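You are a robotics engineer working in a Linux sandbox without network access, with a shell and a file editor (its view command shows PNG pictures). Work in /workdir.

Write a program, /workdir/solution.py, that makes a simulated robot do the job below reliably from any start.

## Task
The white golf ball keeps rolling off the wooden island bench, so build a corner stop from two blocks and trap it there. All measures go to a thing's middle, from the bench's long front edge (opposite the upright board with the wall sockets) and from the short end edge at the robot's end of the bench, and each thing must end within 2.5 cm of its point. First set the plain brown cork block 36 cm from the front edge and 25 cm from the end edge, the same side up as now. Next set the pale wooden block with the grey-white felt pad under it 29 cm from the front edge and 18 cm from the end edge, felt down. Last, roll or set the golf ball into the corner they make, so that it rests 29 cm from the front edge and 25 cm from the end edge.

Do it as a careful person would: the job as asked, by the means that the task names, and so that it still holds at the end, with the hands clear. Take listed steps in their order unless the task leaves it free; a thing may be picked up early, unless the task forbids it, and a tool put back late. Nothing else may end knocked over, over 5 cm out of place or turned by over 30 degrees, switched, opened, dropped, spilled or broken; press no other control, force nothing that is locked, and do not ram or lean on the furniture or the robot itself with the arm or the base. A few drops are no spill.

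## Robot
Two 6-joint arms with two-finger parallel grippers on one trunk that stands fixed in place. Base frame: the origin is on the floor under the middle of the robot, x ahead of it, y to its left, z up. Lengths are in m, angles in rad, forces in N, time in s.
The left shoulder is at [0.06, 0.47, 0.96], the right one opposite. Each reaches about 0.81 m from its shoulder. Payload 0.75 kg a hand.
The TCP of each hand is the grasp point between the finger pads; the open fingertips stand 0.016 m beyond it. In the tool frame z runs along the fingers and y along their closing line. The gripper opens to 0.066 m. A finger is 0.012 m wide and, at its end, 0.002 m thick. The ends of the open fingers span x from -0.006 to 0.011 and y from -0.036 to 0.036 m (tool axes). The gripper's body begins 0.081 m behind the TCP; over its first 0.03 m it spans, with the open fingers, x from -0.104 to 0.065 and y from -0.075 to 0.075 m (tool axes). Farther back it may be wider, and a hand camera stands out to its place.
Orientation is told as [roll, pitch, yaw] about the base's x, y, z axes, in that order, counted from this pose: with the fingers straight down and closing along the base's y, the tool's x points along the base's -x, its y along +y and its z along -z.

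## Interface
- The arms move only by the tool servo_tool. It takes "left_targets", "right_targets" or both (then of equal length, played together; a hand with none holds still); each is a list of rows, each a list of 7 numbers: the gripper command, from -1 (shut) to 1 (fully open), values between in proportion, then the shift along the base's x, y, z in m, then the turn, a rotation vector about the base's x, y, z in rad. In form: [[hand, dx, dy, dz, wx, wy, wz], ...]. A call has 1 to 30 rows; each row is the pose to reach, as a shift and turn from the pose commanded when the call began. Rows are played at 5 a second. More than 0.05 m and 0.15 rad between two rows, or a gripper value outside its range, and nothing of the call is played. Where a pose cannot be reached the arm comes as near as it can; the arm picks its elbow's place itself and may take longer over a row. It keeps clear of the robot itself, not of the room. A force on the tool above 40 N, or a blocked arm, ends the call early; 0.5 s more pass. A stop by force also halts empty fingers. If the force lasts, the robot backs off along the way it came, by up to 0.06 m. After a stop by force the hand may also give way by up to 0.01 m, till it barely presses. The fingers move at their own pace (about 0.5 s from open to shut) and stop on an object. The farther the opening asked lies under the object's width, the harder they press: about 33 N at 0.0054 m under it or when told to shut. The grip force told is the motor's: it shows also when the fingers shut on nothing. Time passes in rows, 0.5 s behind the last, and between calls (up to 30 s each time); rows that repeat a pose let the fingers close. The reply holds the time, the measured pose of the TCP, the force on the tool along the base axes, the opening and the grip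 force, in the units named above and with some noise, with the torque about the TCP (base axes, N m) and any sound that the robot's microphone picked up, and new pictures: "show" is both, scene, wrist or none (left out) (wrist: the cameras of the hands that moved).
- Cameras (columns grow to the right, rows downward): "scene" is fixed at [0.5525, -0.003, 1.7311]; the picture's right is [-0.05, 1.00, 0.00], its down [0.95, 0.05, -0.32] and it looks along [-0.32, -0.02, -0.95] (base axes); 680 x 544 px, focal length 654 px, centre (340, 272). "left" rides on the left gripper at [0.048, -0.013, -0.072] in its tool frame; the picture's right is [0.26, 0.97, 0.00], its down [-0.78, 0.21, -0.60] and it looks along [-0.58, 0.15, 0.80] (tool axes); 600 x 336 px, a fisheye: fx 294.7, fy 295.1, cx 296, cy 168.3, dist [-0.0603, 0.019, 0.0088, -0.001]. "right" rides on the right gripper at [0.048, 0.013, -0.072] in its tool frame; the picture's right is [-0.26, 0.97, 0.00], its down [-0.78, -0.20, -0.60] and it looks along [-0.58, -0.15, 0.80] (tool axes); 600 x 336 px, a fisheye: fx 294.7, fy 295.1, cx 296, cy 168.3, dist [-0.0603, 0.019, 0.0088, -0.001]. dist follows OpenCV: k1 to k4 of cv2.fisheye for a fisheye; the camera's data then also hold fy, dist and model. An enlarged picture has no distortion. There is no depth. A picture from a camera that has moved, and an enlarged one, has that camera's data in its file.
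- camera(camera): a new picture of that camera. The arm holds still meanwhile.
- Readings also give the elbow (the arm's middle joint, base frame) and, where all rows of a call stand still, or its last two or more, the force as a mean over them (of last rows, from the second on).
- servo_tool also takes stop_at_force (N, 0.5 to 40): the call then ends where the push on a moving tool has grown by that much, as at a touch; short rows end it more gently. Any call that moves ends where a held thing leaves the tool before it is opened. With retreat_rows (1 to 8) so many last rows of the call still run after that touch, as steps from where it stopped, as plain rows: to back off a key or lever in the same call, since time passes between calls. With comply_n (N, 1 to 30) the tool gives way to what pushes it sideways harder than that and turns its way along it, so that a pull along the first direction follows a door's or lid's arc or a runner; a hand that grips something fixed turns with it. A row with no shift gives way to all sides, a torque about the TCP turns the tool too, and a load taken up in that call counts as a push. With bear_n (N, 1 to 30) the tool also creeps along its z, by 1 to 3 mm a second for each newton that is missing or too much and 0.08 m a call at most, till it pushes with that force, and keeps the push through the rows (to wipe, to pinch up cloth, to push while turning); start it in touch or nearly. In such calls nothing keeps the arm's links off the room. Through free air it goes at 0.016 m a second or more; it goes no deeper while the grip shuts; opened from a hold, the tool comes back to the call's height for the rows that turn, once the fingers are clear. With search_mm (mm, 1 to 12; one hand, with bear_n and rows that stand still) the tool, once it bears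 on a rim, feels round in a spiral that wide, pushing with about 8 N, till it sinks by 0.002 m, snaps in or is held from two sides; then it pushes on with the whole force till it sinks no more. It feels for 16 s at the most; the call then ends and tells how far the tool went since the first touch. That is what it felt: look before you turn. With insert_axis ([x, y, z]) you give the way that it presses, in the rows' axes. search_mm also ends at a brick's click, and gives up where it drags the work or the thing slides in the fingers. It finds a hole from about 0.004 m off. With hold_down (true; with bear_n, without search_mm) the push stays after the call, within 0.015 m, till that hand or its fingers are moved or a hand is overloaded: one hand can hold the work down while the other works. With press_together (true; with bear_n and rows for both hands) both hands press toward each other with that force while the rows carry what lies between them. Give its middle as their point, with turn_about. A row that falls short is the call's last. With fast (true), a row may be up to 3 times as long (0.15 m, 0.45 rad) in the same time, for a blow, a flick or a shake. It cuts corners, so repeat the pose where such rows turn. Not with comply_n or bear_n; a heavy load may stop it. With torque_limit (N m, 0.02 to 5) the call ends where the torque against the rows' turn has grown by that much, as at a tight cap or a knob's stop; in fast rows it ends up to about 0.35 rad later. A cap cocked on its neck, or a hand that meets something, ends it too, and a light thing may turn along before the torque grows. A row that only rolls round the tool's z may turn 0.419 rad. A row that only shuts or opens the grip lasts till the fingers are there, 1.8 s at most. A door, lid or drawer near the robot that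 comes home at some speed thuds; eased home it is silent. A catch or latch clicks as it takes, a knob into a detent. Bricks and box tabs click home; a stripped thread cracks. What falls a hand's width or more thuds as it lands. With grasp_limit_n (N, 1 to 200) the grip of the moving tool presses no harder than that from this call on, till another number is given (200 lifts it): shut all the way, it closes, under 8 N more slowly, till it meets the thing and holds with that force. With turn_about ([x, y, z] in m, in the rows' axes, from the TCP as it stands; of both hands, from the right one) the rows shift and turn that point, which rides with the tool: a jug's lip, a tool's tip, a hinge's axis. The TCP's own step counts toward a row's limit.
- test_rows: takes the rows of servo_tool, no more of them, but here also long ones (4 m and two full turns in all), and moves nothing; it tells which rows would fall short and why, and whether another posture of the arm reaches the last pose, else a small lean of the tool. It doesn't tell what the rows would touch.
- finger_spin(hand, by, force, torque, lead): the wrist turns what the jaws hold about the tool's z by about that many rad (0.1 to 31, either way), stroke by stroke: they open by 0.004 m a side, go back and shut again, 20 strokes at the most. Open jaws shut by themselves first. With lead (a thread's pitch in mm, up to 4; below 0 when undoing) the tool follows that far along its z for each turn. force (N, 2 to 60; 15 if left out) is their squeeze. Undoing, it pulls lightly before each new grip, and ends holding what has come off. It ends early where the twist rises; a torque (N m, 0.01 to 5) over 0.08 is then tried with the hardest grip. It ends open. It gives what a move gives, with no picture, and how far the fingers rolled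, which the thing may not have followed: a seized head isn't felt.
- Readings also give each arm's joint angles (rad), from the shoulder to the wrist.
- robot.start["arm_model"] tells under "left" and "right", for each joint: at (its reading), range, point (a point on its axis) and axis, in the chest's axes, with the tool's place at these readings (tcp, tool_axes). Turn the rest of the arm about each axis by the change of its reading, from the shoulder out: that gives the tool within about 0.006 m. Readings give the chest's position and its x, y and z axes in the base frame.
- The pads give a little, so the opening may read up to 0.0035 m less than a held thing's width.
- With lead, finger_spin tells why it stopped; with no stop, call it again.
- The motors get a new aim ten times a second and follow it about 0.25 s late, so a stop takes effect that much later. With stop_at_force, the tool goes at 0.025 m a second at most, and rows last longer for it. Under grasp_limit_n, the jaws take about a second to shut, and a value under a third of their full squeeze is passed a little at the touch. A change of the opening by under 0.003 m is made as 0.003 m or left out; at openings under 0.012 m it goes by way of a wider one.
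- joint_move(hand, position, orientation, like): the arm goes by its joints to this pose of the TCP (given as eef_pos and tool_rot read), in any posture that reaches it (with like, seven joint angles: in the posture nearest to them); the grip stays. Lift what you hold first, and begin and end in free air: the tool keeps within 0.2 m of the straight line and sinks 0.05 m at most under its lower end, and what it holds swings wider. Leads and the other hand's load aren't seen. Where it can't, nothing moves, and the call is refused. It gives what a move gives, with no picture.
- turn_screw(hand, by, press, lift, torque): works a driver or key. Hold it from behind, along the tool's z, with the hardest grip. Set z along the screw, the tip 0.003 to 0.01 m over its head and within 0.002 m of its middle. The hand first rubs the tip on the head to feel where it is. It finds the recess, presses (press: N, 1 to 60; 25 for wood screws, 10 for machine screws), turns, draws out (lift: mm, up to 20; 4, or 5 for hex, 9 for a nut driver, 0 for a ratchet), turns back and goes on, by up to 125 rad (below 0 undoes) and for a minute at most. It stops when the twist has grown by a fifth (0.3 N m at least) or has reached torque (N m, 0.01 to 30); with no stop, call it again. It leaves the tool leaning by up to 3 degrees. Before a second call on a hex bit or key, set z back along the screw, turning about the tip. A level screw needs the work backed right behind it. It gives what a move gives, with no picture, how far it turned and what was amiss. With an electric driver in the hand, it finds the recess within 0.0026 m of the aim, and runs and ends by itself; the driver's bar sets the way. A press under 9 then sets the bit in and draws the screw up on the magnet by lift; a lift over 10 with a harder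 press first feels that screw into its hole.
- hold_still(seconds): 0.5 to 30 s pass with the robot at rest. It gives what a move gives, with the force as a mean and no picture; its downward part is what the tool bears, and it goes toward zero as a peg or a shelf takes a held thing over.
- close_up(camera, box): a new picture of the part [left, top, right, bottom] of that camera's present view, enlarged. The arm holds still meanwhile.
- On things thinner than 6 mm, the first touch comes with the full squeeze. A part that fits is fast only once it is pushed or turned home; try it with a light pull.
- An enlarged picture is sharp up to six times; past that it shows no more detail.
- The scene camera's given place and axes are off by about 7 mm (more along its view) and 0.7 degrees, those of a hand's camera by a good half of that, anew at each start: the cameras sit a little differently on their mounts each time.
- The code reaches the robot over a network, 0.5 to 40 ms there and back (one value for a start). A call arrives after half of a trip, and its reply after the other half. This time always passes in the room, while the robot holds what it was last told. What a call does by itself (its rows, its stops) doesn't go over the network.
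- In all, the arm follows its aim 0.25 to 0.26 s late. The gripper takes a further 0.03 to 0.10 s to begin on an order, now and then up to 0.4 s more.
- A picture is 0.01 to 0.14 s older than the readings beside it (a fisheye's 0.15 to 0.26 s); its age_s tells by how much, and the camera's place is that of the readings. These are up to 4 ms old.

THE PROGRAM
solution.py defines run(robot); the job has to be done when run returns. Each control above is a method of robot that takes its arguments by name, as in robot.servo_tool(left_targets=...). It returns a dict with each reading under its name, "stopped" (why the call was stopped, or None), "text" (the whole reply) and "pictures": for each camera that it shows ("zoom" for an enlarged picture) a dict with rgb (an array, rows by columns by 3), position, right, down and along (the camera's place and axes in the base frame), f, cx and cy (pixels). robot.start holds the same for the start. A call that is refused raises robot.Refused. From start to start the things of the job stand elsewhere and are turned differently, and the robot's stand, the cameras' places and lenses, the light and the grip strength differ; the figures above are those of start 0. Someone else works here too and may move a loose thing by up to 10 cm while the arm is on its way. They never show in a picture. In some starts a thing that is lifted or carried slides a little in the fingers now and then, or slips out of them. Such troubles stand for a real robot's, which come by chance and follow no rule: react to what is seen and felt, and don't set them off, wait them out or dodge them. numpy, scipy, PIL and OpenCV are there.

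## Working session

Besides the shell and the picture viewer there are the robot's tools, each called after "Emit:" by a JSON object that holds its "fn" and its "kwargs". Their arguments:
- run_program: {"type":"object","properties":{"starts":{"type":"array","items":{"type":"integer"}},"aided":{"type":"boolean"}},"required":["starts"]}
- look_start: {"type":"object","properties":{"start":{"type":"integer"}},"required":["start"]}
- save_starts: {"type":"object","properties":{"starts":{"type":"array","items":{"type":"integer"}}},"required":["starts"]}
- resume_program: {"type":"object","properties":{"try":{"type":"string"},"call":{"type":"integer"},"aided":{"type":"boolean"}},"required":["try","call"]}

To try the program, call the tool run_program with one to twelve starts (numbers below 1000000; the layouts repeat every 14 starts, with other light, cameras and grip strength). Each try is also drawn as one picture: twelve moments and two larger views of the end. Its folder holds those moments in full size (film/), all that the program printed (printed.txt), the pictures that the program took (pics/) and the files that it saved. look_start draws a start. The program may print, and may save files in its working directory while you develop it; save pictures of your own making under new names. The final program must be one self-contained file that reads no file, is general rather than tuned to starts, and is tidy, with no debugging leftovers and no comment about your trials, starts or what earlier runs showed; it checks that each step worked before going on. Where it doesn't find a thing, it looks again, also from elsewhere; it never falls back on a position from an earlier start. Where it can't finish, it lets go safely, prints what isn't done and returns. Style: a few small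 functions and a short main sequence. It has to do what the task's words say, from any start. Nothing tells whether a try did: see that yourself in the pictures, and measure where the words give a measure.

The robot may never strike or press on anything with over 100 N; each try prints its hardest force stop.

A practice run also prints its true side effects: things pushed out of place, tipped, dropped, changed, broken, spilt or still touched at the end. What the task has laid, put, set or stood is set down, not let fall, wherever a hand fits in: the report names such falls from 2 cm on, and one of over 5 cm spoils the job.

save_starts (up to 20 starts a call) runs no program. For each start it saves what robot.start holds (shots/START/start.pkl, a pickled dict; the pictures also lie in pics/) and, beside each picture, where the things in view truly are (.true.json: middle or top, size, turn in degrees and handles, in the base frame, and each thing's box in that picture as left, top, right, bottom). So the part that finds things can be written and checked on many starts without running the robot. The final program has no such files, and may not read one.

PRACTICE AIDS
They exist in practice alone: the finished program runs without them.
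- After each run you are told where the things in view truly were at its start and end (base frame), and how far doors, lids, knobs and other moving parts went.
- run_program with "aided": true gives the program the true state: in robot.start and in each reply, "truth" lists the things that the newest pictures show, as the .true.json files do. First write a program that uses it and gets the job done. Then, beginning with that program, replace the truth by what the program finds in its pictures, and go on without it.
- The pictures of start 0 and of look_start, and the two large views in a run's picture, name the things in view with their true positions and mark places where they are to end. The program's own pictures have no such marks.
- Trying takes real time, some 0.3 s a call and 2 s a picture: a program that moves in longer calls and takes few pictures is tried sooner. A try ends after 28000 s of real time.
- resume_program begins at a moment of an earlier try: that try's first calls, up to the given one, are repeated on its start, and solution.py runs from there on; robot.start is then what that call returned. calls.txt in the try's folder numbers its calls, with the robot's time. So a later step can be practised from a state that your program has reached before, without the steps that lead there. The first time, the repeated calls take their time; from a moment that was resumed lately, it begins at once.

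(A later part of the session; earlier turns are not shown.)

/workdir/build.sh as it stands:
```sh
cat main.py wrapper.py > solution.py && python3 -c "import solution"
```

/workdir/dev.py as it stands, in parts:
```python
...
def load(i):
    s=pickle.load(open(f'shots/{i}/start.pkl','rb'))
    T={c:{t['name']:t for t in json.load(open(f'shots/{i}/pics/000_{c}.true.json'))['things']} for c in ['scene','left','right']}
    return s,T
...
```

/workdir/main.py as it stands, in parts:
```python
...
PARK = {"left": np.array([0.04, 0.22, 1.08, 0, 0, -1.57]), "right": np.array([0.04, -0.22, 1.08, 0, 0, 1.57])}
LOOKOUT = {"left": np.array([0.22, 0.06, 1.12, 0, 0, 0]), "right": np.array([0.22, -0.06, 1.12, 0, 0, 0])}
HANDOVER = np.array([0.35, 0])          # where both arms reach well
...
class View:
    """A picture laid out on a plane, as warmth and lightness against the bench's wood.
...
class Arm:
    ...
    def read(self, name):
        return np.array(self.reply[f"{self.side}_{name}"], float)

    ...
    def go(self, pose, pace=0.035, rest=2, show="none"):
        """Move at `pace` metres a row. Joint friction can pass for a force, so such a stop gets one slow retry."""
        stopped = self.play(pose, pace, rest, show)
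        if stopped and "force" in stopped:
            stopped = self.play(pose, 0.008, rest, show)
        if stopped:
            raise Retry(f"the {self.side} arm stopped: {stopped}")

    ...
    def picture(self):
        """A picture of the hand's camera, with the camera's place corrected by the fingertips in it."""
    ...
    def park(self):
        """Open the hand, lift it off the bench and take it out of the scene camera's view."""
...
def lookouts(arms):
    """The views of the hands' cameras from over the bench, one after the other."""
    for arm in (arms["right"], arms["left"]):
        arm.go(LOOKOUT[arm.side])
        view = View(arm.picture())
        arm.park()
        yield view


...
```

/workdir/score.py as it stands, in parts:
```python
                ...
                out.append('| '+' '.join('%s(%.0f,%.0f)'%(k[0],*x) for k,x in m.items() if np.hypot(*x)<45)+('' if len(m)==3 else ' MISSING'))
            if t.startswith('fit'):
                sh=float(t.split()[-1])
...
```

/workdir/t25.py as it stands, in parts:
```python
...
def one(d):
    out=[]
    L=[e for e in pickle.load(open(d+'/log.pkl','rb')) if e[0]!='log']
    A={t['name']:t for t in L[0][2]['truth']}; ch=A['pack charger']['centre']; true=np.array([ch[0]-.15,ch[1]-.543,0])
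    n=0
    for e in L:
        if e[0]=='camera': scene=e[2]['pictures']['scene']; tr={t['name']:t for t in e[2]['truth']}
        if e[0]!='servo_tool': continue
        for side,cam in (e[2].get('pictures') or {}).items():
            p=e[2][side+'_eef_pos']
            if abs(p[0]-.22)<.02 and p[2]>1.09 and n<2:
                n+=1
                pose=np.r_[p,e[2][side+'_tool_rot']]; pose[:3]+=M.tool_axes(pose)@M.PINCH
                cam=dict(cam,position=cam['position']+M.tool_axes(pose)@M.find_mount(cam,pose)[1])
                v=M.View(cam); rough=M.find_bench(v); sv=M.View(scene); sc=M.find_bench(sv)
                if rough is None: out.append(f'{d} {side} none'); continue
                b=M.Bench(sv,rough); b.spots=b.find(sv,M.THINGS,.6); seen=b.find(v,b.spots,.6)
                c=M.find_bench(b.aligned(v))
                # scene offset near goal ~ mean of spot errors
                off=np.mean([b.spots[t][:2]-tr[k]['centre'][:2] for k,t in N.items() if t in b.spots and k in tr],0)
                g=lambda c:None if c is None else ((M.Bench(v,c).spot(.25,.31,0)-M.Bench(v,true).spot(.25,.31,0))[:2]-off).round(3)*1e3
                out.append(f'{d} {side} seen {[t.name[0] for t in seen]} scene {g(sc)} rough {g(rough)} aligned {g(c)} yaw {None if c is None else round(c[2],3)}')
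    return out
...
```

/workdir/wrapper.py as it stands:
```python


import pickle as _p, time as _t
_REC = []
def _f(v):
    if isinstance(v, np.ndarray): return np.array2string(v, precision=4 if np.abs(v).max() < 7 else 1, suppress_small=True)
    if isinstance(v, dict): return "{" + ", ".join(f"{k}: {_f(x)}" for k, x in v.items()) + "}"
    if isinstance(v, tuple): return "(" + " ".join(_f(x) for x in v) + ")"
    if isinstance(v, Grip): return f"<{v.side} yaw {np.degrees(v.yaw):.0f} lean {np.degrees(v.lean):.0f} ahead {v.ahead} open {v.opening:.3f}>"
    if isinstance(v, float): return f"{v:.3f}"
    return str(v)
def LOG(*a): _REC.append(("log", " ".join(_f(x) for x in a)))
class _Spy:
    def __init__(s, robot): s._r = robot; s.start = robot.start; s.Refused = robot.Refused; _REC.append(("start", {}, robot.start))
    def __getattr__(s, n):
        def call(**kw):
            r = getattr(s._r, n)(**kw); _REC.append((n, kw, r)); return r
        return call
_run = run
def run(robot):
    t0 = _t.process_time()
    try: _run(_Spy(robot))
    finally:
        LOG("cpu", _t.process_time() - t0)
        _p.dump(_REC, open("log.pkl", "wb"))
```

Emit:
{"fn": "run_program", "kwargs": {"starts": [304,216,246,244,209,15,14,256,117,28], "aided": true}}

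```text
start 304: the program ran to its end; ended at 17 s after 11 calls; force stops 0; side effects: none; picture: runs/021_start304/film.png
truly, at the start (base frame, m): waxing cork middle [0.387, -0.028, 0.897], turned -90.0 degrees; island bench top top [1.35, 0.055, 0.88], turned -90.0 degrees; felt block middle [0.311, 0.122, 0.899], turned 0.0 degrees; golf ball middle [0.312, -0.104, 0.901], turned 90.0 degrees; pack charger middle [0.4, 0.265, 0.906], turned 0.0 degrees; cell test button middle [0.565, 0.215, 0.962], slid to -0.0 (shut 0.0, open 0.005); cell tester probe middle [0.6, 0.306, 1.1], turned to 0.0 degrees (shut 0.0, open 90.0); pack charger cord middle [0.463, 0.417, 0.919]; cell tester middle [0.6, 0.248, 0.952], turned 0.0 degrees; pack charger plug middle [0.49, 0.485, 1.01], turned 0.0 degrees; green d cell middle [0.65, 0.055, 0.91], turned 0.0 degrees
truly, at the end (base frame, m): waxing cork middle [0.387, -0.028, 0.897], turned -90.0 degrees; island bench top top [1.35, 0.055, 0.88], turned -90.0 degrees; felt block middle [0.311, 0.122, 0.899], turned 0.0 degrees; golf ball middle [0.312, -0.104, 0.901], turned 90.0 degrees; pack charger middle [0.4, 0.265, 0.906], turned 0.0 degrees
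truly, parts that move: cell test button slides from 0 (shut) to 5 (open) mm: -0 at the start, -0 to -0 on the way, -0 at the end; cell tester probe turns from 0 (shut) to 90 (open) degrees: 0 at the start, 0 to 0 on the way, 0 at the end
[ 0.327 -0.281  1.125  0.029 -0.003  1.567] [ 0.611 -0.059  0.     1.405  0.021  1.819 -0.951]
[ 0.348 -0.28   1.164  0.029 -0.003  1.567] [ 0.579  0.049  0.     1.14   0.021  1.979 -0.981]
[ 0.33  -0.241  1.165  0.033  0.195  1.573] [ 0.777  0.185  0.     0.967 -0.14   2.147 -0.86 ]

start 216: the program ran to its end; ended at 17 s after 11 calls; force stops 0; side effects: none; picture: runs/021_start216/film.png
truly, at the start (base frame, m): waxing cork middle [0.378, -0.145, 0.897], turned -90.0 degrees; island bench top top [1.35, 0.055, 0.88], turned -90.0 degrees; felt block middle [0.359, 0.08, 0.899], turned 0.0 degrees; golf ball middle [0.31, -0.09, 0.901], turned -171.0 degrees; pack charger middle [0.4, 0.265, 0.906], turned 0.0 degrees; cell test button middle [0.565, 0.215, 0.962], slid to -0.0 (shut 0.0, open 0.005); cell tester probe middle [0.6, 0.306, 1.1], turned to 0.0 degrees (shut 0.0, open 90.0); cell tester middle [0.6, 0.248, 0.952], turned 0.0 degrees; pack charger cord middle [0.463, 0.417, 0.919]; green d cell middle [0.65, 0.055, 0.91], turned 0.0 degrees
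truly, at the end (base frame, m): waxing cork middle [0.378, -0.145, 0.897], turned -90.0 degrees; island bench top top [1.35, 0.055, 0.88], turned -90.0 degrees; felt block middle [0.359, 0.08, 0.899], turned 0.0 degrees; golf ball middle [0.31, -0.09, 0.901], turned -171.0 degrees; pack charger middle [0.4, 0.265, 0.906], turned 0.0 degrees
truly, parts that move: cell test button slides from 0 (shut) to 5 (open) mm: -0 at the start, -0 to -0 on the way, -0 at the end; cell tester probe turns from 0 (shut) to 90 (open) degrees: 0 at the start, 0 to 0 on the way, 0 at the end
[ 0.328 -0.281  1.124  0.024 -0.004  1.569] [ 0.611 -0.061  0.     1.41   0.017  1.812 -0.956]
[ 0.349 -0.28   1.164  0.024 -0.004  1.569] [ 0.579  0.045  0.     1.143  0.017  1.972 -0.983]
[ 0.33  -0.241  1.164  0.028  0.197  1.574] [ 0.782  0.18   0.     0.979 -0.143  2.136 -0.859]

start 246: the program ran to its end; ended at 17 s after 11 calls; force stops 0; side effects: none; picture: runs/021_start246/film.png
truly, at the start (base frame, m): waxing cork middle [0.351, -0.188, 0.897], turned -90.0 degrees; island bench top top [1.35, 0.055, 0.88], turned -90.0 degrees; felt block middle [0.3, 0.137, 0.899], turned 0.0 degrees; golf ball middle [0.342, -0.014, 0.901], turned 162.0 degrees; pack charger middle [0.4, 0.265, 0.906], turned 0.0 degrees; cell test button middle [0.565, 0.215, 0.962], slid to -0.0 (shut 0.0, open 0.005); cell tester probe middle [0.6, 0.306, 1.1], turned to 0.0 degrees (shut 0.0, open 90.0); cell tester middle [0.6, 0.248, 0.952], turned 0.0 degrees; pack charger cord middle [0.463, 0.417, 0.919]; green d cell middle [0.65, 0.055, 0.91], turned 0.0 degrees
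truly, at the end (base frame, m): waxing cork middle [0.351, -0.188, 0.897], turned -90.0 degrees; island bench top top [1.35, 0.055, 0.88], turned -90.0 degrees; felt block middle [0.3, 0.137, 0.899], turned 0.0 degrees; golf ball middle [0.342, -0.014, 0.901], turned 162.0 degrees; pack charger middle [0.4, 0.265, 0.906], turned 0.0 degrees
truly, parts that move: cell test button slides from 0 (shut) to 5 (open) mm: -0 at the start, -0 to -0 on the way, -0 at the end; cell tester probe turns from 0 (shut) to 90 (open) degrees: 0 at the start, 0 to 0 on the way, 0 at the end
[ 0.327 -0.28   1.123  0.028  0.     1.567] [ 0.616 -0.061  0.     1.414  0.016  1.81  -0.948]
[ 0.349 -0.279  1.164  0.028  0.     1.567] [ 0.583  0.047  0.     1.143  0.016  1.974 -0.979]
[ 0.329 -0.24   1.164  0.028  0.197  1.571] [ 0.784  0.18   0.     0.977 -0.143  2.138 -0.853]

start 244: the program ran to its end; ended at 17 s after 11 calls; force stops 0; side effects: none; picture: runs/021_start244/film.png
truly, at the start (base frame, m): waxing cork middle [0.378, -0.145, 0.897], turned -90.0 degrees; island bench top top [1.35, 0.055, 0.88], turned -90.0 degrees; felt block middle [0.359, 0.08, 0.899], turned 0.0 degrees; golf ball middle [0.31, -0.09, 0.901], turned -171.0 degrees; pack charger middle [0.4, 0.265, 0.906], turned 0.0 degrees; cell test button middle [0.565, 0.215, 0.962], slid to -0.0 (shut 0.0, open 0.005); cell tester probe middle [0.6, 0.306, 1.1], turned to 0.0 degrees (shut 0.0, open 90.0); cell tester middle [0.6, 0.248, 0.952], turned 0.0 degrees; pack charger cord middle [0.463, 0.417, 0.919]; green d cell middle [0.65, 0.055, 0.91], turned 0.0 degrees
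truly, at the end (base frame, m): waxing cork middle [0.378, -0.145, 0.897], turned -90.0 degrees; island bench top top [1.35, 0.055, 0.88], turned -90.0 degrees; felt block middle [0.359, 0.08, 0.899], turned 0.0 degrees; golf ball middle [0.31, -0.09, 0.901], turned -171.0 degrees; pack charger middle [0.4, 0.265, 0.906], turned 0.0 degrees
truly, parts that move: cell test button slides from 0 (shut) to 5 (open) mm: -0 at the start, -0 to -0 on the way, -0 at the end; cell tester probe turns from 0 (shut) to 90 (open) degrees: 0 at the start, 0 to 0 on the way, 0 at the end
[ 0.326 -0.281  1.123  0.028  0.     1.573] [ 0.616 -0.065  0.     1.421  0.016  1.81  -0.953]
[ 0.348 -0.281  1.163  0.028  0.     1.571] [ 0.581  0.044  0.     1.15   0.016  1.974 -0.986]
[ 0.329 -0.241  1.164  0.026  0.199  1.571] [ 0.782  0.178  0.     0.983 -0.145  2.136 -0.855]

start 209: the program ran to its end; ended at 17 s after 11 calls; force stops 0; side effects: none; picture: runs/021_start209/film.png
truly, at the start (base frame, m): waxing cork middle [0.385, -0.166, 0.897], turned -90.0 degrees; island bench top top [1.4, 0.105, 0.88], turned -90.0 degrees; felt block middle [0.344, 0.11, 0.899], turned 0.0 degrees; golf ball middle [0.329, -0.017, 0.901], turned 21.0 degrees; pack charger middle [0.45, 0.315, 0.906], turned 0.0 degrees; cell test button middle [0.615, 0.265, 0.962], slid to -0.0 (shut 0.0, open 0.005)
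truly, at the end (base frame, m): waxing cork middle [0.385, -0.166, 0.897], turned -90.0 degrees; island bench top top [1.4, 0.105, 0.88], turned -90.0 degrees; felt block middle [0.344, 0.11, 0.899], turned 0.0 degrees; golf ball middle [0.329, -0.017, 0.901], turned 21.0 degrees
truly, parts that move: cell test button slides from 0 (shut) to 5 (open) mm: -0 at the start, -0 to -0 on the way, -0 at the end
[ 0.327 -0.279  1.125  0.026 -0.004  1.569] [ 0.618 -0.059  0.     1.408  0.019  1.813 -0.948]
[ 0.349 -0.279  1.164  0.026 -0.003  1.567] [ 0.579  0.047  0.     1.14   0.019  1.976 -0.981]
[ 0.33  -0.241  1.166  0.028  0.19   1.574] [ 0.777  0.18   0.     0.976 -0.138  2.136 -0.862]

start 15: the program ran to its end; ended at 17 s after 11 calls; force stops 0; side effects: none; picture: runs/021_start15/film.png
truly, at the start (base frame, m): waxing cork middle [0.389, -0.072, 0.897], turned -90.0 degrees; island bench top top [1.35, 0.155, 0.88], turned -90.0 degrees; felt block middle [0.295, 0.078, 0.899], turned 0.0 degrees; golf ball middle [0.426, 0.039, 0.901], turned -173.0 degrees; pack charger middle [0.4, 0.365, 0.906], turned 0.0 degrees; cell test button middle [0.565, 0.315, 0.962], slid to -0.0 (shut 0.0, open 0.005); cell tester probe middle [0.6, 0.406, 1.1], turned to 0.0 degrees (shut 0.0, open 90.0); cell tester middle [0.6, 0.348, 0.952], turned 0.0 degrees; pack charger cord middle [0.463, 0.517, 0.919]; green d cell middle [0.65, 0.155, 0.91], turned 0.0 degrees
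truly, at the end (base frame, m): waxing cork middle [0.389, -0.072, 0.897], turned -90.0 degrees; island bench top top [1.35, 0.155, 0.88], turned -90.0 degrees; felt block middle [0.295, 0.078, 0.899], turned 0.0 degrees; golf ball middle [0.426, 0.039, 0.901], turned -173.0 degrees; pack charger middle [0.4, 0.365, 0.906], turned 0.0 degrees
truly, parts that move: cell test button slides from 0 (shut) to 5 (open) mm: -0 at the start, -0 to -0 on the way, -0 at the end; cell tester probe turns from 0 (shut) to 90 (open) degrees: 0 at the start, 0 to 0 on the way, 0 at the end
[ 0.327 -0.282  1.123  0.03  -0.004  1.573] [ 0.609 -0.066  0.     1.419  0.019  1.81  -0.96 ]
[ 0.349 -0.281  1.165  0.028 -0.004  1.573] [ 0.576  0.045  0.     1.143  0.019  1.977 -0.99 ]
[ 0.329 -0.242  1.164  0.024  0.194  1.574] [ 0.778  0.171  0.     0.993 -0.143  2.128 -0.86 ]

start 14: the program ran to its end; ended at 17 s after 11 calls; force stops 0; side effects: none; picture: runs/021_start14/film.png
truly, at the start (base frame, m): waxing cork middle [0.398, -0.098, 0.897], turned -90.0 degrees; island bench top top [1.4, 0.055, 0.88], turned -90.0 degrees; felt block middle [0.371, 0.046, 0.899], turned 0.0 degrees; golf ball middle [0.328, -0.019, 0.901], turned 151.0 degrees; pack charger middle [0.45, 0.265, 0.906], turned 0.0 degrees; cell test button middle [0.615, 0.215, 0.962], slid to -0.0 (shut 0.0, open 0.005); cell tester probe middle [0.65, 0.306, 1.1], turned to 0.0 degrees (shut 0.0, open 90.0); pack charger cord middle [0.513, 0.417, 0.919]
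truly, at the end (base frame, m): waxing cork middle [0.398, -0.098, 0.897], turned -90.0 degrees; island bench top top [1.4, 0.055, 0.88], turned -90.0 degrees; felt block middle [0.371, 0.046, 0.899], turned 0.0 degrees; golf ball middle [0.328, -0.019, 0.901], turned 151.0 degrees
truly, parts that move: cell test button slides from 0 (shut) to 5 (open) mm: -0 at the start, -0 to -0 on the way, -0 at the end; cell tester probe turns from 0 (shut) to 90 (open) degrees: 0 at the start, 0 to 0 on the way, 0 at the end
[ 0.329 -0.282  1.124  0.024 -0.005  1.571] [ 0.607 -0.063  0.     1.41   0.019  1.812 -0.96 ]
[ 0.349 -0.281  1.164  0.026 -0.005  1.571] [ 0.574  0.042  0.     1.148  0.019  1.97  -0.99 ]
[ 0.33  -0.241  1.164  0.021  0.192  1.571] [ 0.78   0.173  0.     0.991 -0.143  2.124 -0.857]

start 256: the program ran to its end; ended at 17 s after 11 calls; force stops 0; side effects: none; picture: runs/021_start256/film.png
truly, at the start (base frame, m): waxing cork middle [0.333, -0.239, 0.897], turned -90.0 degrees; island bench top top [1.35, 0.055, 0.88], turned -90.0 degrees; felt block middle [0.303, 0.099, 0.899], turned 0.0 degrees; golf ball middle [0.294, 0.034, 0.901], turned -122.0 degrees; pack charger middle [0.4, 0.265, 0.906], turned 0.0 degrees; cell test button middle [0.565, 0.215, 0.962], slid to -0.0 (shut 0.0, open 0.005); cell tester probe middle [0.6, 0.306, 1.1], turned to 0.0 degrees (shut 0.0, open 90.0); pack charger cord middle [0.463, 0.417, 0.919]; cell tester middle [0.6, 0.248, 0.952], turned 0.0 degrees; pack charger plug middle [0.49, 0.485, 1.01], turned 0.0 degrees; green d cell middle [0.65, 0.055, 0.91], turned 0.0 degrees
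truly, at the end (base frame, m): waxing cork middle [0.333, -0.239, 0.897], turned -90.0 degrees; island bench top top [1.35, 0.055, 0.88], turned -90.0 degrees; felt block middle [0.303, 0.099, 0.899], turned 0.0 degrees; golf ball middle [0.294, 0.034, 0.901], turned -122.0 degrees; pack charger middle [0.4, 0.265, 0.906], turned 0.0 degrees
truly, parts that move: cell test button slides from 0 (shut) to 5 (open) mm: -0 at the start, -0 to -0 on the way, -0 at the end; cell tester probe turns from 0 (shut) to 90 (open) degrees: 0 at the start, 0 to 0 on the way, 0 at the end
[ 0.328 -0.279  1.124  0.025 -0.005  1.569] [ 0.616 -0.063  0.     1.412  0.017  1.808 -0.949]
[ 0.347 -0.28   1.164  0.023 -0.005  1.569] [ 0.583  0.04   0.     1.148  0.017  1.97  -0.981]
[ 0.33  -0.24   1.164  0.024  0.197  1.574] [ 0.782  0.18   0.     0.984 -0.145  2.131 -0.857]

start 117: the program ran to its end; ended at 16 s after 11 calls; force stops 0; side effects: none; picture: runs/021_start117/film.png
truly, at the start (base frame, m): waxing cork middle [0.381, -0.18, 0.897], turned -90.0 degrees; island bench top top [1.35, 0.055, 0.88], turned -90.0 degrees; felt block middle [0.357, 0.068, 0.899], turned 0.0 degrees; golf ball middle [0.275, -0.033, 0.901], turned -138.0 degrees; pack charger middle [0.4, 0.265, 0.906], turned 0.0 degrees; cell test button middle [0.565, 0.215, 0.962], slid to -0.0 (shut 0.0, open 0.005); cell tester probe middle [0.6, 0.306, 1.1], turned to 0.0 degrees (shut 0.0, open 90.0); cell tester middle [0.6, 0.248, 0.952], turned 0.0 degrees; pack charger cord middle [0.463, 0.417, 0.919]; green d cell middle [0.65, 0.055, 0.91], turned 0.0 degrees
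truly, at the end (base frame, m): waxing cork middle [0.381, -0.18, 0.897], turned -90.0 degrees; island bench top top [1.35, 0.055, 0.88], turned -90.0 degrees; felt block middle [0.357, 0.068, 0.899], turned 0.0 degrees; golf ball middle [0.275, -0.033, 0.901], turned -138.0 degrees; pack charger middle [0.4, 0.265, 0.906], turned 0.0 degrees
truly, parts that move: cell test button slides from 0 (shut) to 5 (open) mm: -0 at the start, -0 to -0 on the way, -0 at the end; cell tester probe turns from 0 (shut) to 90 (open) degrees: 0 at the start, 0 to 0 on the way, 0 at the end
[ 0.326 -0.281  1.123  0.028 -0.007  1.566] [ 0.611 -0.068  0.     1.424  0.023  1.806 -0.951]
[ 0.348 -0.28   1.164  0.028 -0.007  1.566] [ 0.578  0.042  0.     1.148  0.023  1.969 -0.981]
[ 0.328 -0.241  1.166  0.026  0.194  1.571] [ 0.782  0.175  0.     0.981 -0.141  2.138 -0.853]

start 28: the program ran to its end; ended at 17 s after 11 calls; force stops 0; side effects: none; picture: runs/021_start28/film.png
truly, at the start (base frame, m): waxing cork middle [0.398, -0.098, 0.897], turned -90.0 degrees; island bench top top [1.4, 0.055, 0.88], turned -90.0 degrees; felt block middle [0.371, 0.046, 0.899], turned 0.0 degrees; golf ball middle [0.328, -0.019, 0.901], turned 151.0 degrees; pack charger middle [0.45, 0.265, 0.906], turned 0.0 degrees; cell test button middle [0.615, 0.215, 0.962], slid to -0.0 (shut 0.0, open 0.005); pack charger cord middle [0.513, 0.417, 0.919]; cell tester probe middle [0.65, 0.306, 1.1], turned to 0.0 degrees (shut 0.0, open 90.0); cell tester middle [0.65, 0.248, 0.952], turned 0.0 degrees
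truly, at the end (base frame, m): waxing cork middle [0.398, -0.098, 0.897], turned -90.0 degrees; island bench top top [1.4, 0.055, 0.88], turned -90.0 degrees; felt block middle [0.371, 0.046, 0.899], turned 0.0 degrees; golf ball middle [0.328, -0.019, 0.901], turned 151.0 degrees
truly, parts that move: cell test button slides from 0 (shut) to 5 (open) mm: -0 at the start, -0 to -0 on the way, -0 at the end; cell tester probe turns from 0 (shut) to 90 (open) degrees: 0 at the start, 0 to 0 on the way, 0 at the end
[ 0.328 -0.28   1.123  0.03  -0.007  1.569] [ 0.611 -0.061  0.     1.414  0.023  1.81  -0.953]
[ 0.348 -0.28   1.162  0.03  -0.006  1.569] [ 0.578  0.042  0.     1.155  0.023  1.967 -0.984]
[ 0.33  -0.241  1.162  0.023  0.192  1.571] [ 0.78   0.169  0.     1.    -0.141  2.119 -0.853]
```

```bash
cd /workdir && cat > t26.py <<'E'
import pickle,glob,numpy as np,cv2
rows=[]
for s in (304,246,15):
    L=[e for e in pickle.load(open(f'runs/021_start{s}/log.pkl','rb')) if e[0]=='servo_tool' and e[2].get('pictures')]
    rows.append(np.hstack([e[2]['pictures']['right']['rgb'][...,::-1] for e in L]))
cv2.imwrite('pics/m.png',np.vstack(rows))
E
python3 t26.py; sed -i 's/if abs(p\[0\]-.22)<.02 and p\[2\]>1.09 and n<2:/if p[2]>1.09 and n<3:/' t25.py; python3 t25.py 'runs/021*'
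```

```text
runs/021_start117 right seen ['c', 'f', 'g'] scene [-3.  1.] rough [-13.  16.] aligned [-4.  3.] yaw 0.014
runs/021_start117 right seen ['c', 'f', 'g'] scene [-3.  1.] rough [-14.  18.] aligned [-4.  4.] yaw 0.017
runs/021_start117 right seen ['c', 'f', 'g'] scene [-3.  1.] rough [-15.  12.] aligned [-4.  2.] yaw 0.014
runs/021_start14 right seen ['c', 'f', 'g'] scene [-3. -1.] rough [-46.   9.] aligned [-6.  4.] yaw 0.032
runs/021_start14 right seen ['c', 'f', 'g'] scene [-3. -1.] rough [-45.   8.] aligned [-6.  5.] yaw 0.032
runs/021_start14 right seen ['c', 'f', 'g'] scene [-3. -1.] rough [-43.   8.] aligned [-4.  6.] yaw 0.032
runs/021_start15 right none
runs/021_start15 right none
runs/021_start15 right seen ['c', 'f', 'g'] scene [-3. -1.] rough [ -5. -46.] aligned [ -0. -51.] yaw -0.019
runs/021_start209 right seen ['c', 'f', 'g'] scene [-3.  1.] rough [ 27. -10.] aligned [-1.  7.] yaw -0.007
runs/021_start209 right seen ['c', 'f', 'g'] scene [-3.  1.] rough [27. -9.] aligned [-2.  7.] yaw -0.01
runs/021_start209 right seen ['c', 'f', 'g'] scene [-3.  1.] rough [ 30. -17.] aligned [-2.  4.] yaw -0.001
runs/021_start216 right seen ['c', 'f', 'g'] scene None rough [-8.  5.] aligned [-1.  5.] yaw -0.016
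runs/021_start216 right seen ['c', 'f', 'g'] scene None rough [-8.  3.] aligned [-0.  3.] yaw -0.016
runs/021_start216 right seen ['c', 'f', 'g'] scene None rough [-11.  -3.] aligned [-3. -4.] yaw -0.016
runs/021_start244 right seen ['c', 'f', 'g'] scene [-2.  3.] rough [ 21. -13.] aligned [-6.  0.] yaw 0.005
runs/021_start244 right seen ['c', 'f', 'g'] scene [-2.  3.] rough [ 18. -12.] aligned [-6.  1.] yaw -0.001
runs/021_start244 right seen ['c', 'f', 'g'] scene [-2.  3.] rough [ 17. -17.] aligned [-6. -3.] yaw 0.002
runs/021_start246 right seen ['c', 'g'] scene [-1. -2.] rough [ -25. -174.] aligned [  15. -198.] yaw 0.095
runs/021_start246 right seen ['c', 'g'] scene [-1. -2.] rough [ -26. -185.] aligned [ -30. -203.] yaw -0.001
runs/021_start246 right none
runs/021_start256 right seen ['c', 'f', 'g'] scene [-2.  2.] rough [-5. -2.] aligned [-1.  6.] yaw -0.001
runs/021_start256 right seen ['c', 'f', 'g'] scene [-2.  2.] rough [-4. -8.] aligned [-1.  1.] yaw 0.002
runs/021_start256 right seen ['c', 'f', 'g'] scene [-2.  2.] rough [-11. -10.] aligned [-2. -3.] yaw -0.001
runs/021_start28 right seen ['c', 'f', 'g'] scene [-2.  1.] rough [-37.  21.] aligned [-4.  9.] yaw 0.029
runs/021_start28 right seen ['c', 'f', 'g'] scene [-2.  1.] rough [-37.  18.] aligned [-4.  9.] yaw 0.032
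runs/021_start28 right seen ['c', 'f', 'g'] scene [-2.  1.] rough [-33.  20.] aligned [-3. 10.] yaw 0.029
runs/021_start304 right seen ['c', 'g'] scene None rough [13. -8.] aligned [0. 8.] yaw -0.001
runs/021_start304 right seen ['c', 'f', 'g'] scene None rough [  9. -10.] aligned [-1.  3.] yaw -0.007
runs/021_start304 right seen ['c', 'f', 'g'] scene None rough [  4. -15.] aligned [-3. -5.] yaw -0.007
```

View /workdir/pics/m.png

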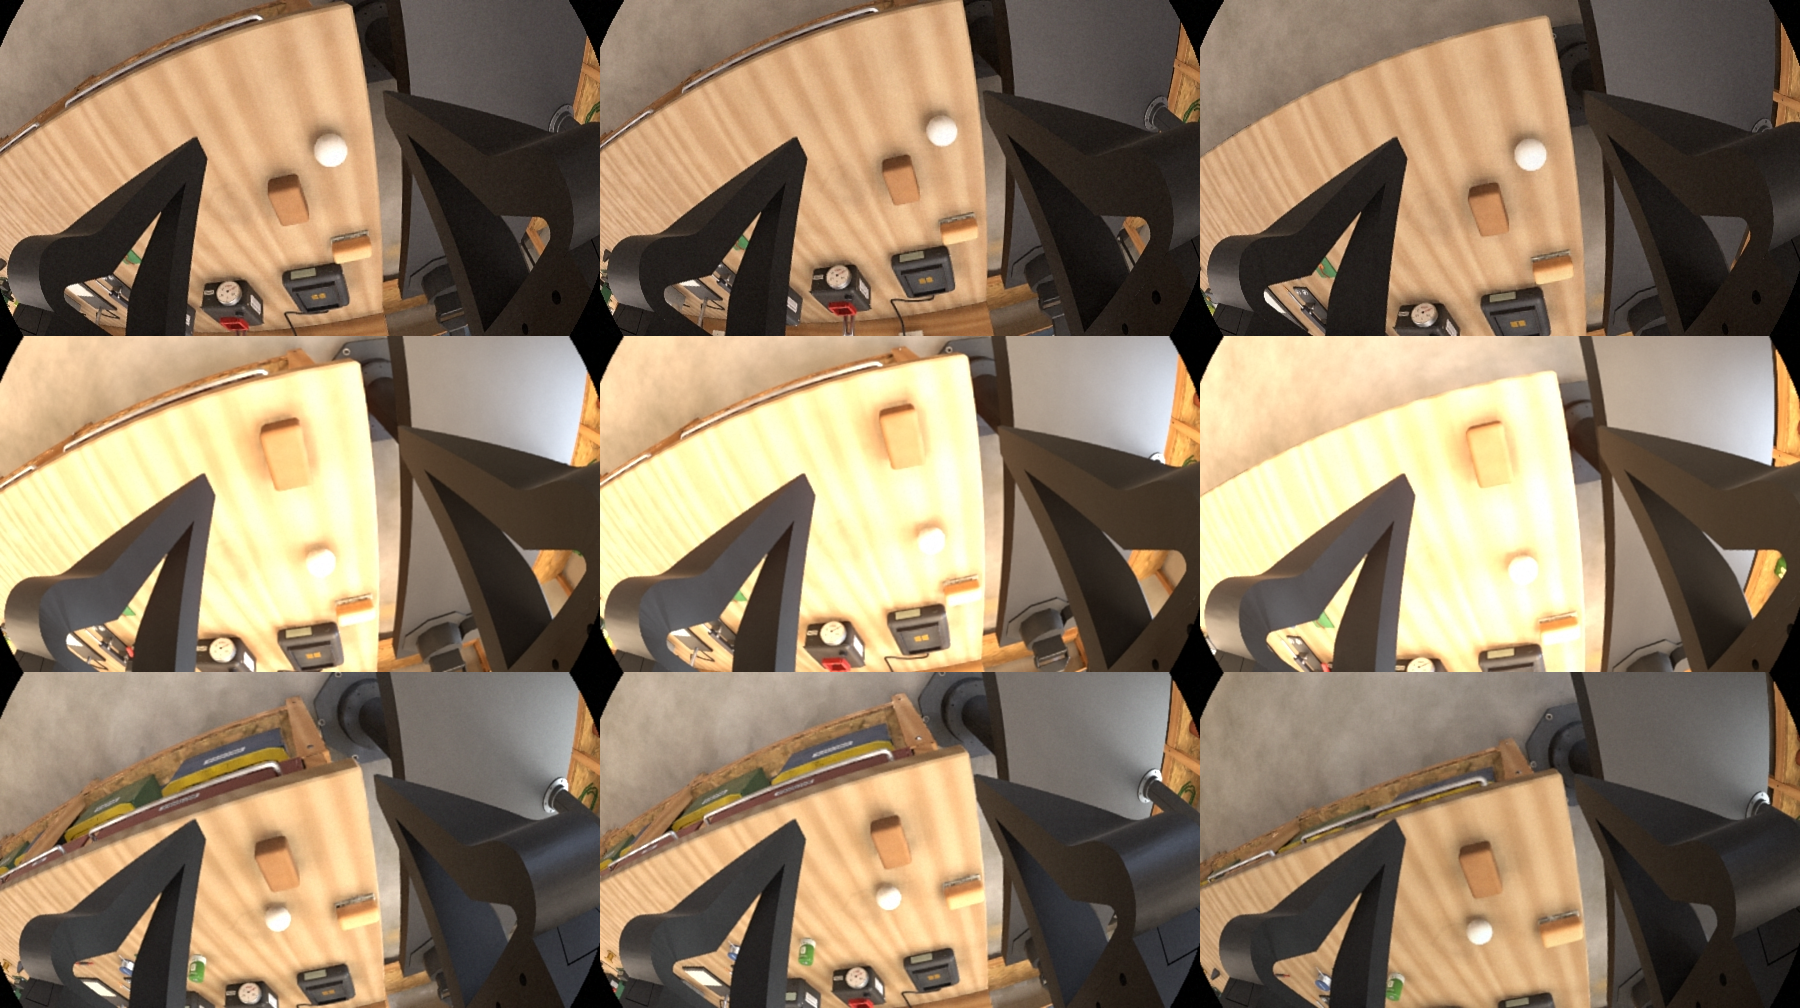

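```bash
cd /workdir && python3 - <<'E'
s=open('main.py').read()
s=s.replace('''LOOKOUT = {"left": np.array([0.22, 0.06, 1.12, 0, 0, 0]), "right": np.array([0.22, -0.06, 1.12, 0, 0, 0])}''','''LOOKOUT = {"right": np.array([0.33, -0.24, 1.16, 0, 0.2, 1.57]), "left": np.array([0.22, 0.06, 1.12, 0, 0, 0])}''')
s=s.replace('''    for arm in (arms["right"], arms["left"]):
        arm.go(LOOKOUT[arm.side])
        view = View(arm.picture())
        arm.park()
        yield view
''','''    for side, pose in LOOKOUT.items():
        arms[side].go(pose)
        view = View(arms[side].picture())
        arms[side].park()
        yield view
''')
open('main.py','w').write(s)
E
sh build.sh; grep -n "'fit'" score.py; sed -i "s/if t.startswith('fit'):/if t.startswith('fit '):/" score.py
```

```text
18:            if t.startswith('fit'):
```

Emit:
{"fn": "run_program", "kwargs": {"starts": [304,216,28,400,401,402], "aided": true}}

```text
start 304: the program ran to its end; ended at 213 s after 118 calls; force stops 0; side effects: none; picture: runs/022_start304/film.png
truly, at the start (base frame, m): waxing cork middle [0.387, -0.028, 0.897], turned -90.0 degrees; island bench top top [1.35, 0.055, 0.88], turned -90.0 degrees; felt block middle [0.311, 0.122, 0.899], turned 0.0 degrees; golf ball middle [0.312, -0.104, 0.901], turned 90.0 degrees; pack charger middle [0.4, 0.265, 0.906], turned 0.0 degrees; cell test button middle [0.565, 0.215, 0.962], slid to -0.0 (shut 0.0, open 0.005); cell tester probe middle [0.6, 0.306, 1.1], turned to 0.0 degrees (shut 0.0, open 90.0); pack charger cord middle [0.463, 0.417, 0.919]; cell tester middle [0.6, 0.248, 0.952], turned 0.0 degrees; pack charger plug middle [0.49, 0.485, 1.01], turned 0.0 degrees; green d cell middle [0.65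, 0.055, 0.91], turned 0.0 degrees
truly, at the end (base frame, m): waxing cork middle [0.498, 0.079, 0.897], turned 0.0 degrees; island bench top top [1.35, 0.055, 0.88], turned -90.0 degrees; felt block middle [0.428, 0.012, 0.899], turned -89.0 degrees; golf ball middle [0.502, 0.0, 0.901], turned 84.0 degrees; pack charger middle [0.4, 0.265, 0.906], turned 0.0 degrees
truly, parts that move: cell test button slides from 0 (shut) to 5 (open) mm: -0 at the start, -0 to -0 on the way, -0 at the end; cell tester probe turns from 0 (shut) to 90 (open) degrees: 0 at the start, 0 to 0 on the way, 0 at the end; batteries drawer slides from 0 (shut) to 336 (open) mm: 0 at the start, 0 to 0 on the way, 0 at the end; soldering station switch turns from 0 (shut) to 50 (open) degrees: -0 at the start, -0 to -0 on the way, -0 at the end
Done.

start 216: the program ran to its end; ended at 311 s after 163 calls; force stops 0; side effects: none; picture: runs/022_start216/film.png
truly, at the start (base frame, m): waxing cork middle [0.378, -0.145, 0.897], turned -90.0 degrees; island bench top top [1.35, 0.055, 0.88], turned -90.0 degrees; felt block middle [0.359, 0.08, 0.899], turned 0.0 degrees; golf ball middle [0.31, -0.09, 0.901], turned -171.0 degrees; pack charger middle [0.4, 0.265, 0.906], turned 0.0 degrees; cell test button middle [0.565, 0.215, 0.962], slid to -0.0 (shut 0.0, open 0.005); cell tester probe middle [0.6, 0.306, 1.1], turned to 0.0 degrees (shut 0.0, open 90.0); cell tester middle [0.6, 0.248, 0.952], turned 0.0 degrees; pack charger cord middle [0.463, 0.417, 0.919]; green d cell middle [0.65, 0.055, 0.91], turned 0.0 degrees
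truly, at the end (base frame, m): waxing cork middle [0.499, 0.08, 0.897], turned -2.0 degrees; island bench top top [1.35, 0.055, 0.88], turned -90.0 degrees; felt block middle [0.43, 0.011, 0.899], turned -90.0 degrees; golf ball middle [0.499, 0.002, 0.901], turned 178.0 degrees; pack charger middle [0.4, 0.265, 0.906], turned 0.0 degrees
truly, parts that move: cell test button slides from 0 (shut) to 5 (open) mm: -0 at the start, -0 to -0 on the way, -0 at the end; cell tester probe turns from 0 (shut) to 90 (open) degrees: 0 at the start, 0 to 0 on the way, 0 at the end; batteries drawer slides from 0 (shut) to 336 (open) mm: 0 at the start, 0 to 0 on the way, 0 at the end; soldering station switch turns from 0 (shut) to 50 (open) degrees: -0 at the start, -0 to -0 on the way, -0 at the end
Looking again: the cork block is not where it was
Done.

start 28: the program ran to its end; ended at 195 s after 108 calls; force stops 0; side effects: none; picture: runs/022_start28/film.png
truly, at the start (base frame, m): waxing cork middle [0.398, -0.098, 0.897], turned -90.0 degrees; island bench top top [1.4, 0.055, 0.88], turned -90.0 degrees; felt block middle [0.371, 0.046, 0.899], turned 0.0 degrees; golf ball middle [0.328, -0.019, 0.901], turned 151.0 degrees; pack charger middle [0.45, 0.265, 0.906], turned 0.0 degrees; cell test button middle [0.615, 0.215, 0.962], slid to -0.0 (shut 0.0, open 0.005); pack charger cord middle [0.513, 0.417, 0.919]; cell tester probe middle [0.65, 0.306, 1.1], turned to 0.0 degrees (shut 0.0, open 90.0); cell tester middle [0.65, 0.248, 0.952], turned 0.0 degrees
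truly, at the end (base frame, m): waxing cork middle [0.548, 0.087, 0.897], turned 3.0 degrees; island bench top top [1.4, 0.055, 0.88], turned -90.0 degrees; felt block middle [0.478, 0.017, 0.899], turned -91.0 degrees; golf ball middle [0.551, 0.01, 0.901], turned 140.0 degrees
truly, parts that move: cell test button slides from 0 (shut) to 5 (open) mm: -0 at the start, -0 to -0 on the way, -0 at the end; cell tester probe turns from 0 (shut) to 90 (open) degrees: 0 at the start, 0 to 0 on the way, 0 at the end; soldering station switch turns from 0 (shut) to 50 (open) degrees: -0 at the start, -0 to -0 on the way, -0 at the end
Done.

start 400: the program ran to its end; ended at 255 s after 146 calls; force stops 0; side effects: none; picture: runs/022_start400/film.png
truly, at the start (base frame, m): waxing cork middle [0.351, -0.188, 0.897], turned -90.0 degrees; island bench top top [1.35, 0.055, 0.88], turned -90.0 degrees; felt block middle [0.3, 0.137, 0.899], turned 0.0 degrees; golf ball middle [0.342, -0.014, 0.901], turned 162.0 degrees; pack charger middle [0.4, 0.265, 0.906], turned 0.0 degrees; cell test button middle [0.565, 0.215, 0.962], slid to -0.0 (shut 0.0, open 0.005); cell tester probe middle [0.6, 0.306, 1.1], turned to 0.0 degrees (shut 0.0, open 90.0); cell tester middle [0.6, 0.248, 0.952], turned 0.0 degrees; pack charger cord middle [0.463, 0.417, 0.919]; green d cell middle [0.65, 0.055, 0.91], turned 0.0 degrees
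truly, at the end (base frame, m): waxing cork middle [0.501, 0.088, 0.897], turned 2.0 degrees; island bench top top [1.35, 0.055, 0.88], turned -90.0 degrees; felt block middle [0.43, 0.016, 0.899], turned -92.0 degrees; golf ball middle [0.502, 0.01, 0.901], turned 127.0 degrees; pack charger middle [0.4, 0.265, 0.906], turned 0.0 degrees
truly, parts that move: cell test button slides from 0 (shut) to 5 (open) mm: -0 at the start, -0 to -0 on the way, -0 at the end; cell tester probe turns from 0 (shut) to 90 (open) degrees: 0 at the start, 0 to 0 on the way, 0 at the end; soldering station switch turns from 0 (shut) to 50 (open) degrees: -0 at the start, -0 to -0 on the way, -0 at the end
Done.

start 401: the program ran to its end; ended at 297 s after 172 calls; force stops 0; side effects: none; picture: runs/022_start401/film.png
truly, at the start (base frame, m): waxing cork middle [0.39, -0.104, 0.897], turned -90.0 degrees; island bench top top [1.35, 0.055, 0.88], turned -90.0 degrees; felt block middle [0.356, -0.026, 0.899], turned 0.0 degrees; golf ball middle [0.278, -0.072, 0.901], turned -60.0 degrees; pack charger middle [0.4, 0.265, 0.906], turned 0.0 degrees; cell test button middle [0.565, 0.215, 0.962], slid to -0.0 (shut 0.0, open 0.005); cell tester probe middle [0.6, 0.306, 1.1], turned to 0.0 degrees (shut 0.0, open 90.0); cell tester middle [0.6, 0.248, 0.952], turned 0.0 degrees; green d cell middle [0.65, 0.055, 0.91], turned 0.0 degrees; pack charger cord middle [0.463, 0.417, 0.919]
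truly, at the end (base frame, m): waxing cork middle [0.491, 0.083, 0.897], turned -3.0 degrees; island bench top top [1.35, 0.055, 0.88], turned -90.0 degrees; felt block middle [0.422, 0.011, 0.899], turned -90.0 degrees; golf ball middle [0.497, 0.016, 0.901], turned -70.0 degrees; pack charger middle [0.4, 0.265, 0.906], turned 0.0 degrees
truly, parts that move: cell test button slides from 0 (shut) to 5 (open) mm: -0 at the start, -0 to -0 on the way, -0 at the end; cell tester probe turns from 0 (shut) to 90 (open) degrees: 0 at the start, 0 to 0 on the way, 0 at the end; soldering station switch turns from 0 (shut) to 50 (open) degrees: -0 at the start, -0 to -0 on the way, -0 at the end
Looking again: the felt block has moved
Done.

start 402: the program ran to its end; ended at 218 s after 115 calls; force stops 0; side effects: none; picture: runs/022_start402/film.png
truly, at the start (base frame, m): waxing cork middle [0.387, -0.028, 0.897], turned -90.0 degrees; island bench top top [1.35, 0.055, 0.88], turned -90.0 degrees; felt block middle [0.311, 0.122, 0.899], turned 0.0 degrees; golf ball middle [0.312, -0.104, 0.901], turned 90.0 degrees; pack charger middle [0.4, 0.265, 0.906], turned 0.0 degrees; cell test button middle [0.565, 0.215, 0.962], slid to -0.0 (shut 0.0, open 0.005); cell tester probe middle [0.6, 0.306, 1.1], turned to 0.0 degrees (shut 0.0, open 90.0); pack charger cord middle [0.463, 0.417, 0.919]; cell tester middle [0.6, 0.248, 0.952], turned 0.0 degrees; pack charger plug middle [0.49, 0.485, 1.01], turned 0.0 degrees; green d cell middle [0.65, 0.055, 0.91], turned 0.0 degrees
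truly, at the end (base frame, m): waxing cork middle [0.497, 0.076, 0.897], turned 0.0 degrees; island bench top top [1.35, 0.055, 0.88], turned -90.0 degrees; felt block middle [0.424, 0.007, 0.899], turned -89.0 degrees; golf ball middle [0.499, -0.003, 0.901], turned 86.0 degrees; pack charger middle [0.4, 0.265, 0.906], turned 0.0 degrees
truly, parts that move: cell test button slides from 0 (shut) to 5 (open) mm: -0 at the start, -0 to -0 on the way, -0 at the end; cell tester probe turns from 0 (shut) to 90 (open) degrees: 0 at the start, 0 to 0 on the way, 0 at the end; batteries drawer slides from 0 (shut) to 336 (open) mm: 0 at the start, 0 to 0 on the way, 0 at the end; soldering station switch turns from 0 (shut) to 50 (open) degrees: -0 at the start, -0 to -0 on the way, -0 at the end
Done.
```

```bash
cd /workdir && cat > errs.py <<'E'
import pickle,glob,numpy as np,sys,re
G={'waxing cork':(.25,.36),'felt block':(.18,.29),'golf ball':(.25,.29)}
E=[];S=[]
for d in sorted(sum((glob.glob(a) for a in sys.argv[1:]),[])):
    L=pickle.load(open(d+'/log.pkl','rb')); A={}
    for e in L:
        if e[0]!='log': A.update({t['name']:t for t in e[2].get('truth') or []})
        elif e[1].startswith('bench'): b=e[1]
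        elif e[1].startswith('move golf'): mv=re.findall(r'<(\w)\w+ yaw (\S+) lean (\S+)',e[1])
    o=np.array(A['pack charger']['centre'][:2])-[.15,.543]
    err=np.array([np.array(A[k]['centre'][:2])-o-g for k,g in G.items()])*1e3
    m={k:(float(a),float(c)) for k,a,c in re.findall(r'(\w+) \w+: \(\[\s*(\S+)\s+(\S+?)\s*\]',b)}
    s=np.array([np.array(m[k])-g for k,g in zip(('cork','felt','golf'),G.values())])*1e3
    if np.abs(err).max()<25: E.append(err); S.append(s)
    print(d[5:],int(d.split('start')[1])%14,err.round().astype(int).tolist(),'seen ball',s[2].round(),mv[1])
E=np.array(E);S=np.array(S); print('mean',E.mean(0).round(1).tolist(),'std',E.std(0).round(1).tolist(),'max',np.hypot(E[...,0],E[...,1]).max(0).round())
print('meas err mean',(S-E).mean(0).round(1).tolist(),'std',(S-E).std(0).round(1).tolist())
E
python3 errs.py 'runs/015*' 'runs/019*' 'runs/020*' 'runs/022*'
```

```text
015_start108 10 [[-4, 4], [-3, 0], [1, -6]] seen ball [ 5. -6.] ('r', '20', '35')
015_start109 11 [[-2, -3], [-5, -2], [2, -6]] seen ball [ 5. -5.] ('r', '18', '35')
015_start110 12 [[2, 7], [-2, 10], [8, -5]] seen ball [ 8. -9.] ('r', '20', '30')
015_start111 13 [[-6, -1], [-5, -4], [-1, -7]] seen ball [ 5. -4.] ('l', '-1', '35')
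015_start112 0 [[-2, 3], [-4, -3], [0, -5]] seen ball [ 4. -5.] ('r', '26', '35')
015_start113 1 [[1, 4], [-3, 2], [2, -4]] seen ball [ 4. -5.] ('l', '-38', '10')
015_start114 2 [[-3, 5], [-2, 2], [-1, -1]] seen ball [ 2. -0.] ('r', '10', '30')
015_start115 3 [[2, 2], [-2, -5], [10, -6]] seen ball [ 9. -7.] ('r', '18', '35')
015_start116 4 [[-2, 2], [-2, -3], [1, -5]] seen ball [ 7. -2.] ('r', '9', '30')
015_start117 5 [[-1, 2], [-6, -3], [-1, 1]] seen ball [1. 0.] ('r', '19', '30')
015_start118 6 [[-1, 4], [2, 3], [-3, -1]] seen ball [-3. -2.] ('r', '10', '35')
015_start119 7 [[-3, 3], [-2, 2], [1, 4]] seen ball [4. 0.] ('r', '20', '30')
019_start117 5 [[0, 2], [-5, 4], [0, 2]] seen ball [2. 1.] ('r', '19', '30')
019_start201 5 [[0, 0], [-4, 4], [-2, 0]] seen ball [ 1. -1.] ('r', '19', '35')
019_start209 13 [[-1, 2], [-5, 4], [-3, -2]] seen ball [-2. -5.] ('l', '-50', '25')
019_start244 6 [[-1, 5], [1, 4], [-3, 1]] seen ball [-2. -3.] ('r', '11', '35')
019_start246 8 [[-3, 4], [-4, 0], [1, -4]] seen ball [ 2. -2.] ('r', '18', '30')
019_start256 4 [[-1, 5], [-3, -1], [2, -3]] seen ball [ 2. -4.] ('r', '18', '30')
020_start300 6 [[-6, 2], [-2, 1], [-4, -3]] seen ball [ 1. -1.] ('r', '10', '35')
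020_start301 7 [[-4, 7], [-4, 4], [4, 1]] seen ball [ 4. -3.] ('r', '19', '30')
020_start302 8 [[-1, 8], [-5, 1], [1, 1]] seen ball [ 3. -1.] ('r', '10', '35')
020_start303 9 [[-4, 3], [2, 11], [0, 4]] seen ball [-2. -1.] ('r', '20', '30')
020_start304 10 [[19, -11], [21, -8], [21, -22]] seen ball [ 3. -8.] ('r', '7', '35')
020_start305 11 [[-4, 4], [-5, 7], [4, -1]] seen ball [ 4. -4.] ('r', '20', '30')
020_start306 12 [[0, 0], [-6, -2], [7, -9]] seen ball [11. -9.] ('r', '19', '35')
020_start307 13 [[0, 1], [-3, -1], [1, -3]] seen ball [ 7. -0.] ('l', '-2', '35')
020_start308 0 [[-1, 5], [-1, -1], [0, -3]] seen ball [ 4. -4.] ('r', '26', '35')
020_start309 1 [[-2, 6], [-3, 0], [1, -3]] seen ball [ 6. -2.] ('l', '-30', '10')
020_start310 2 [[-3, 1], [-5, -2], [-3, -1]] seen ball [3. 2.] ('r', '10', '30')
020_start311 3 [[-3, 4], [-7, -1], [4, -3]] seen ball [ 6. -5.] ('r', '20', '30')
022_start216 6 [[-1, -2], [0, -1], [-1, -10]] seen ball [ 0. -5.] ('r', '17', '30')
022_start28 0 [[-2, 5], [-2, 5], [1, -2]] seen ball [ 3. -3.] ('r', '25', '35')
022_start304 10 [[-2, -3], [-2, 0], [2, -12]] seen ball [ 5. -8.] ('r', '18', '30')
022_start400 8 [[1, 6], [0, 4], [2, -2]] seen ball [ 3. -4.] ('r', '10', '35')
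022_start401 9 [[-9, 1], [-8, -1], [-3, 4]] seen ball [0. 2.] ('r', '20', '35')
022_start402 10 [[-3, -6], [-6, -5], [-1, -15]] seen ball [ 4. -8.] ('r', '19', '30')
mean [[-1.4, 2.3], [-2.5, 0.7], [1.4, -3.5]] std [[4.1, 3.8], [4.6, 4.0], [4.5, 5.2]] max [22. 22. 30.]
meas err mean [[2.5, 0.5], [2.0, 0.3], [1.8, 0.2]] std [[4.1, 3.7], [3.8, 3.4], [3.9, 3.5]]
```

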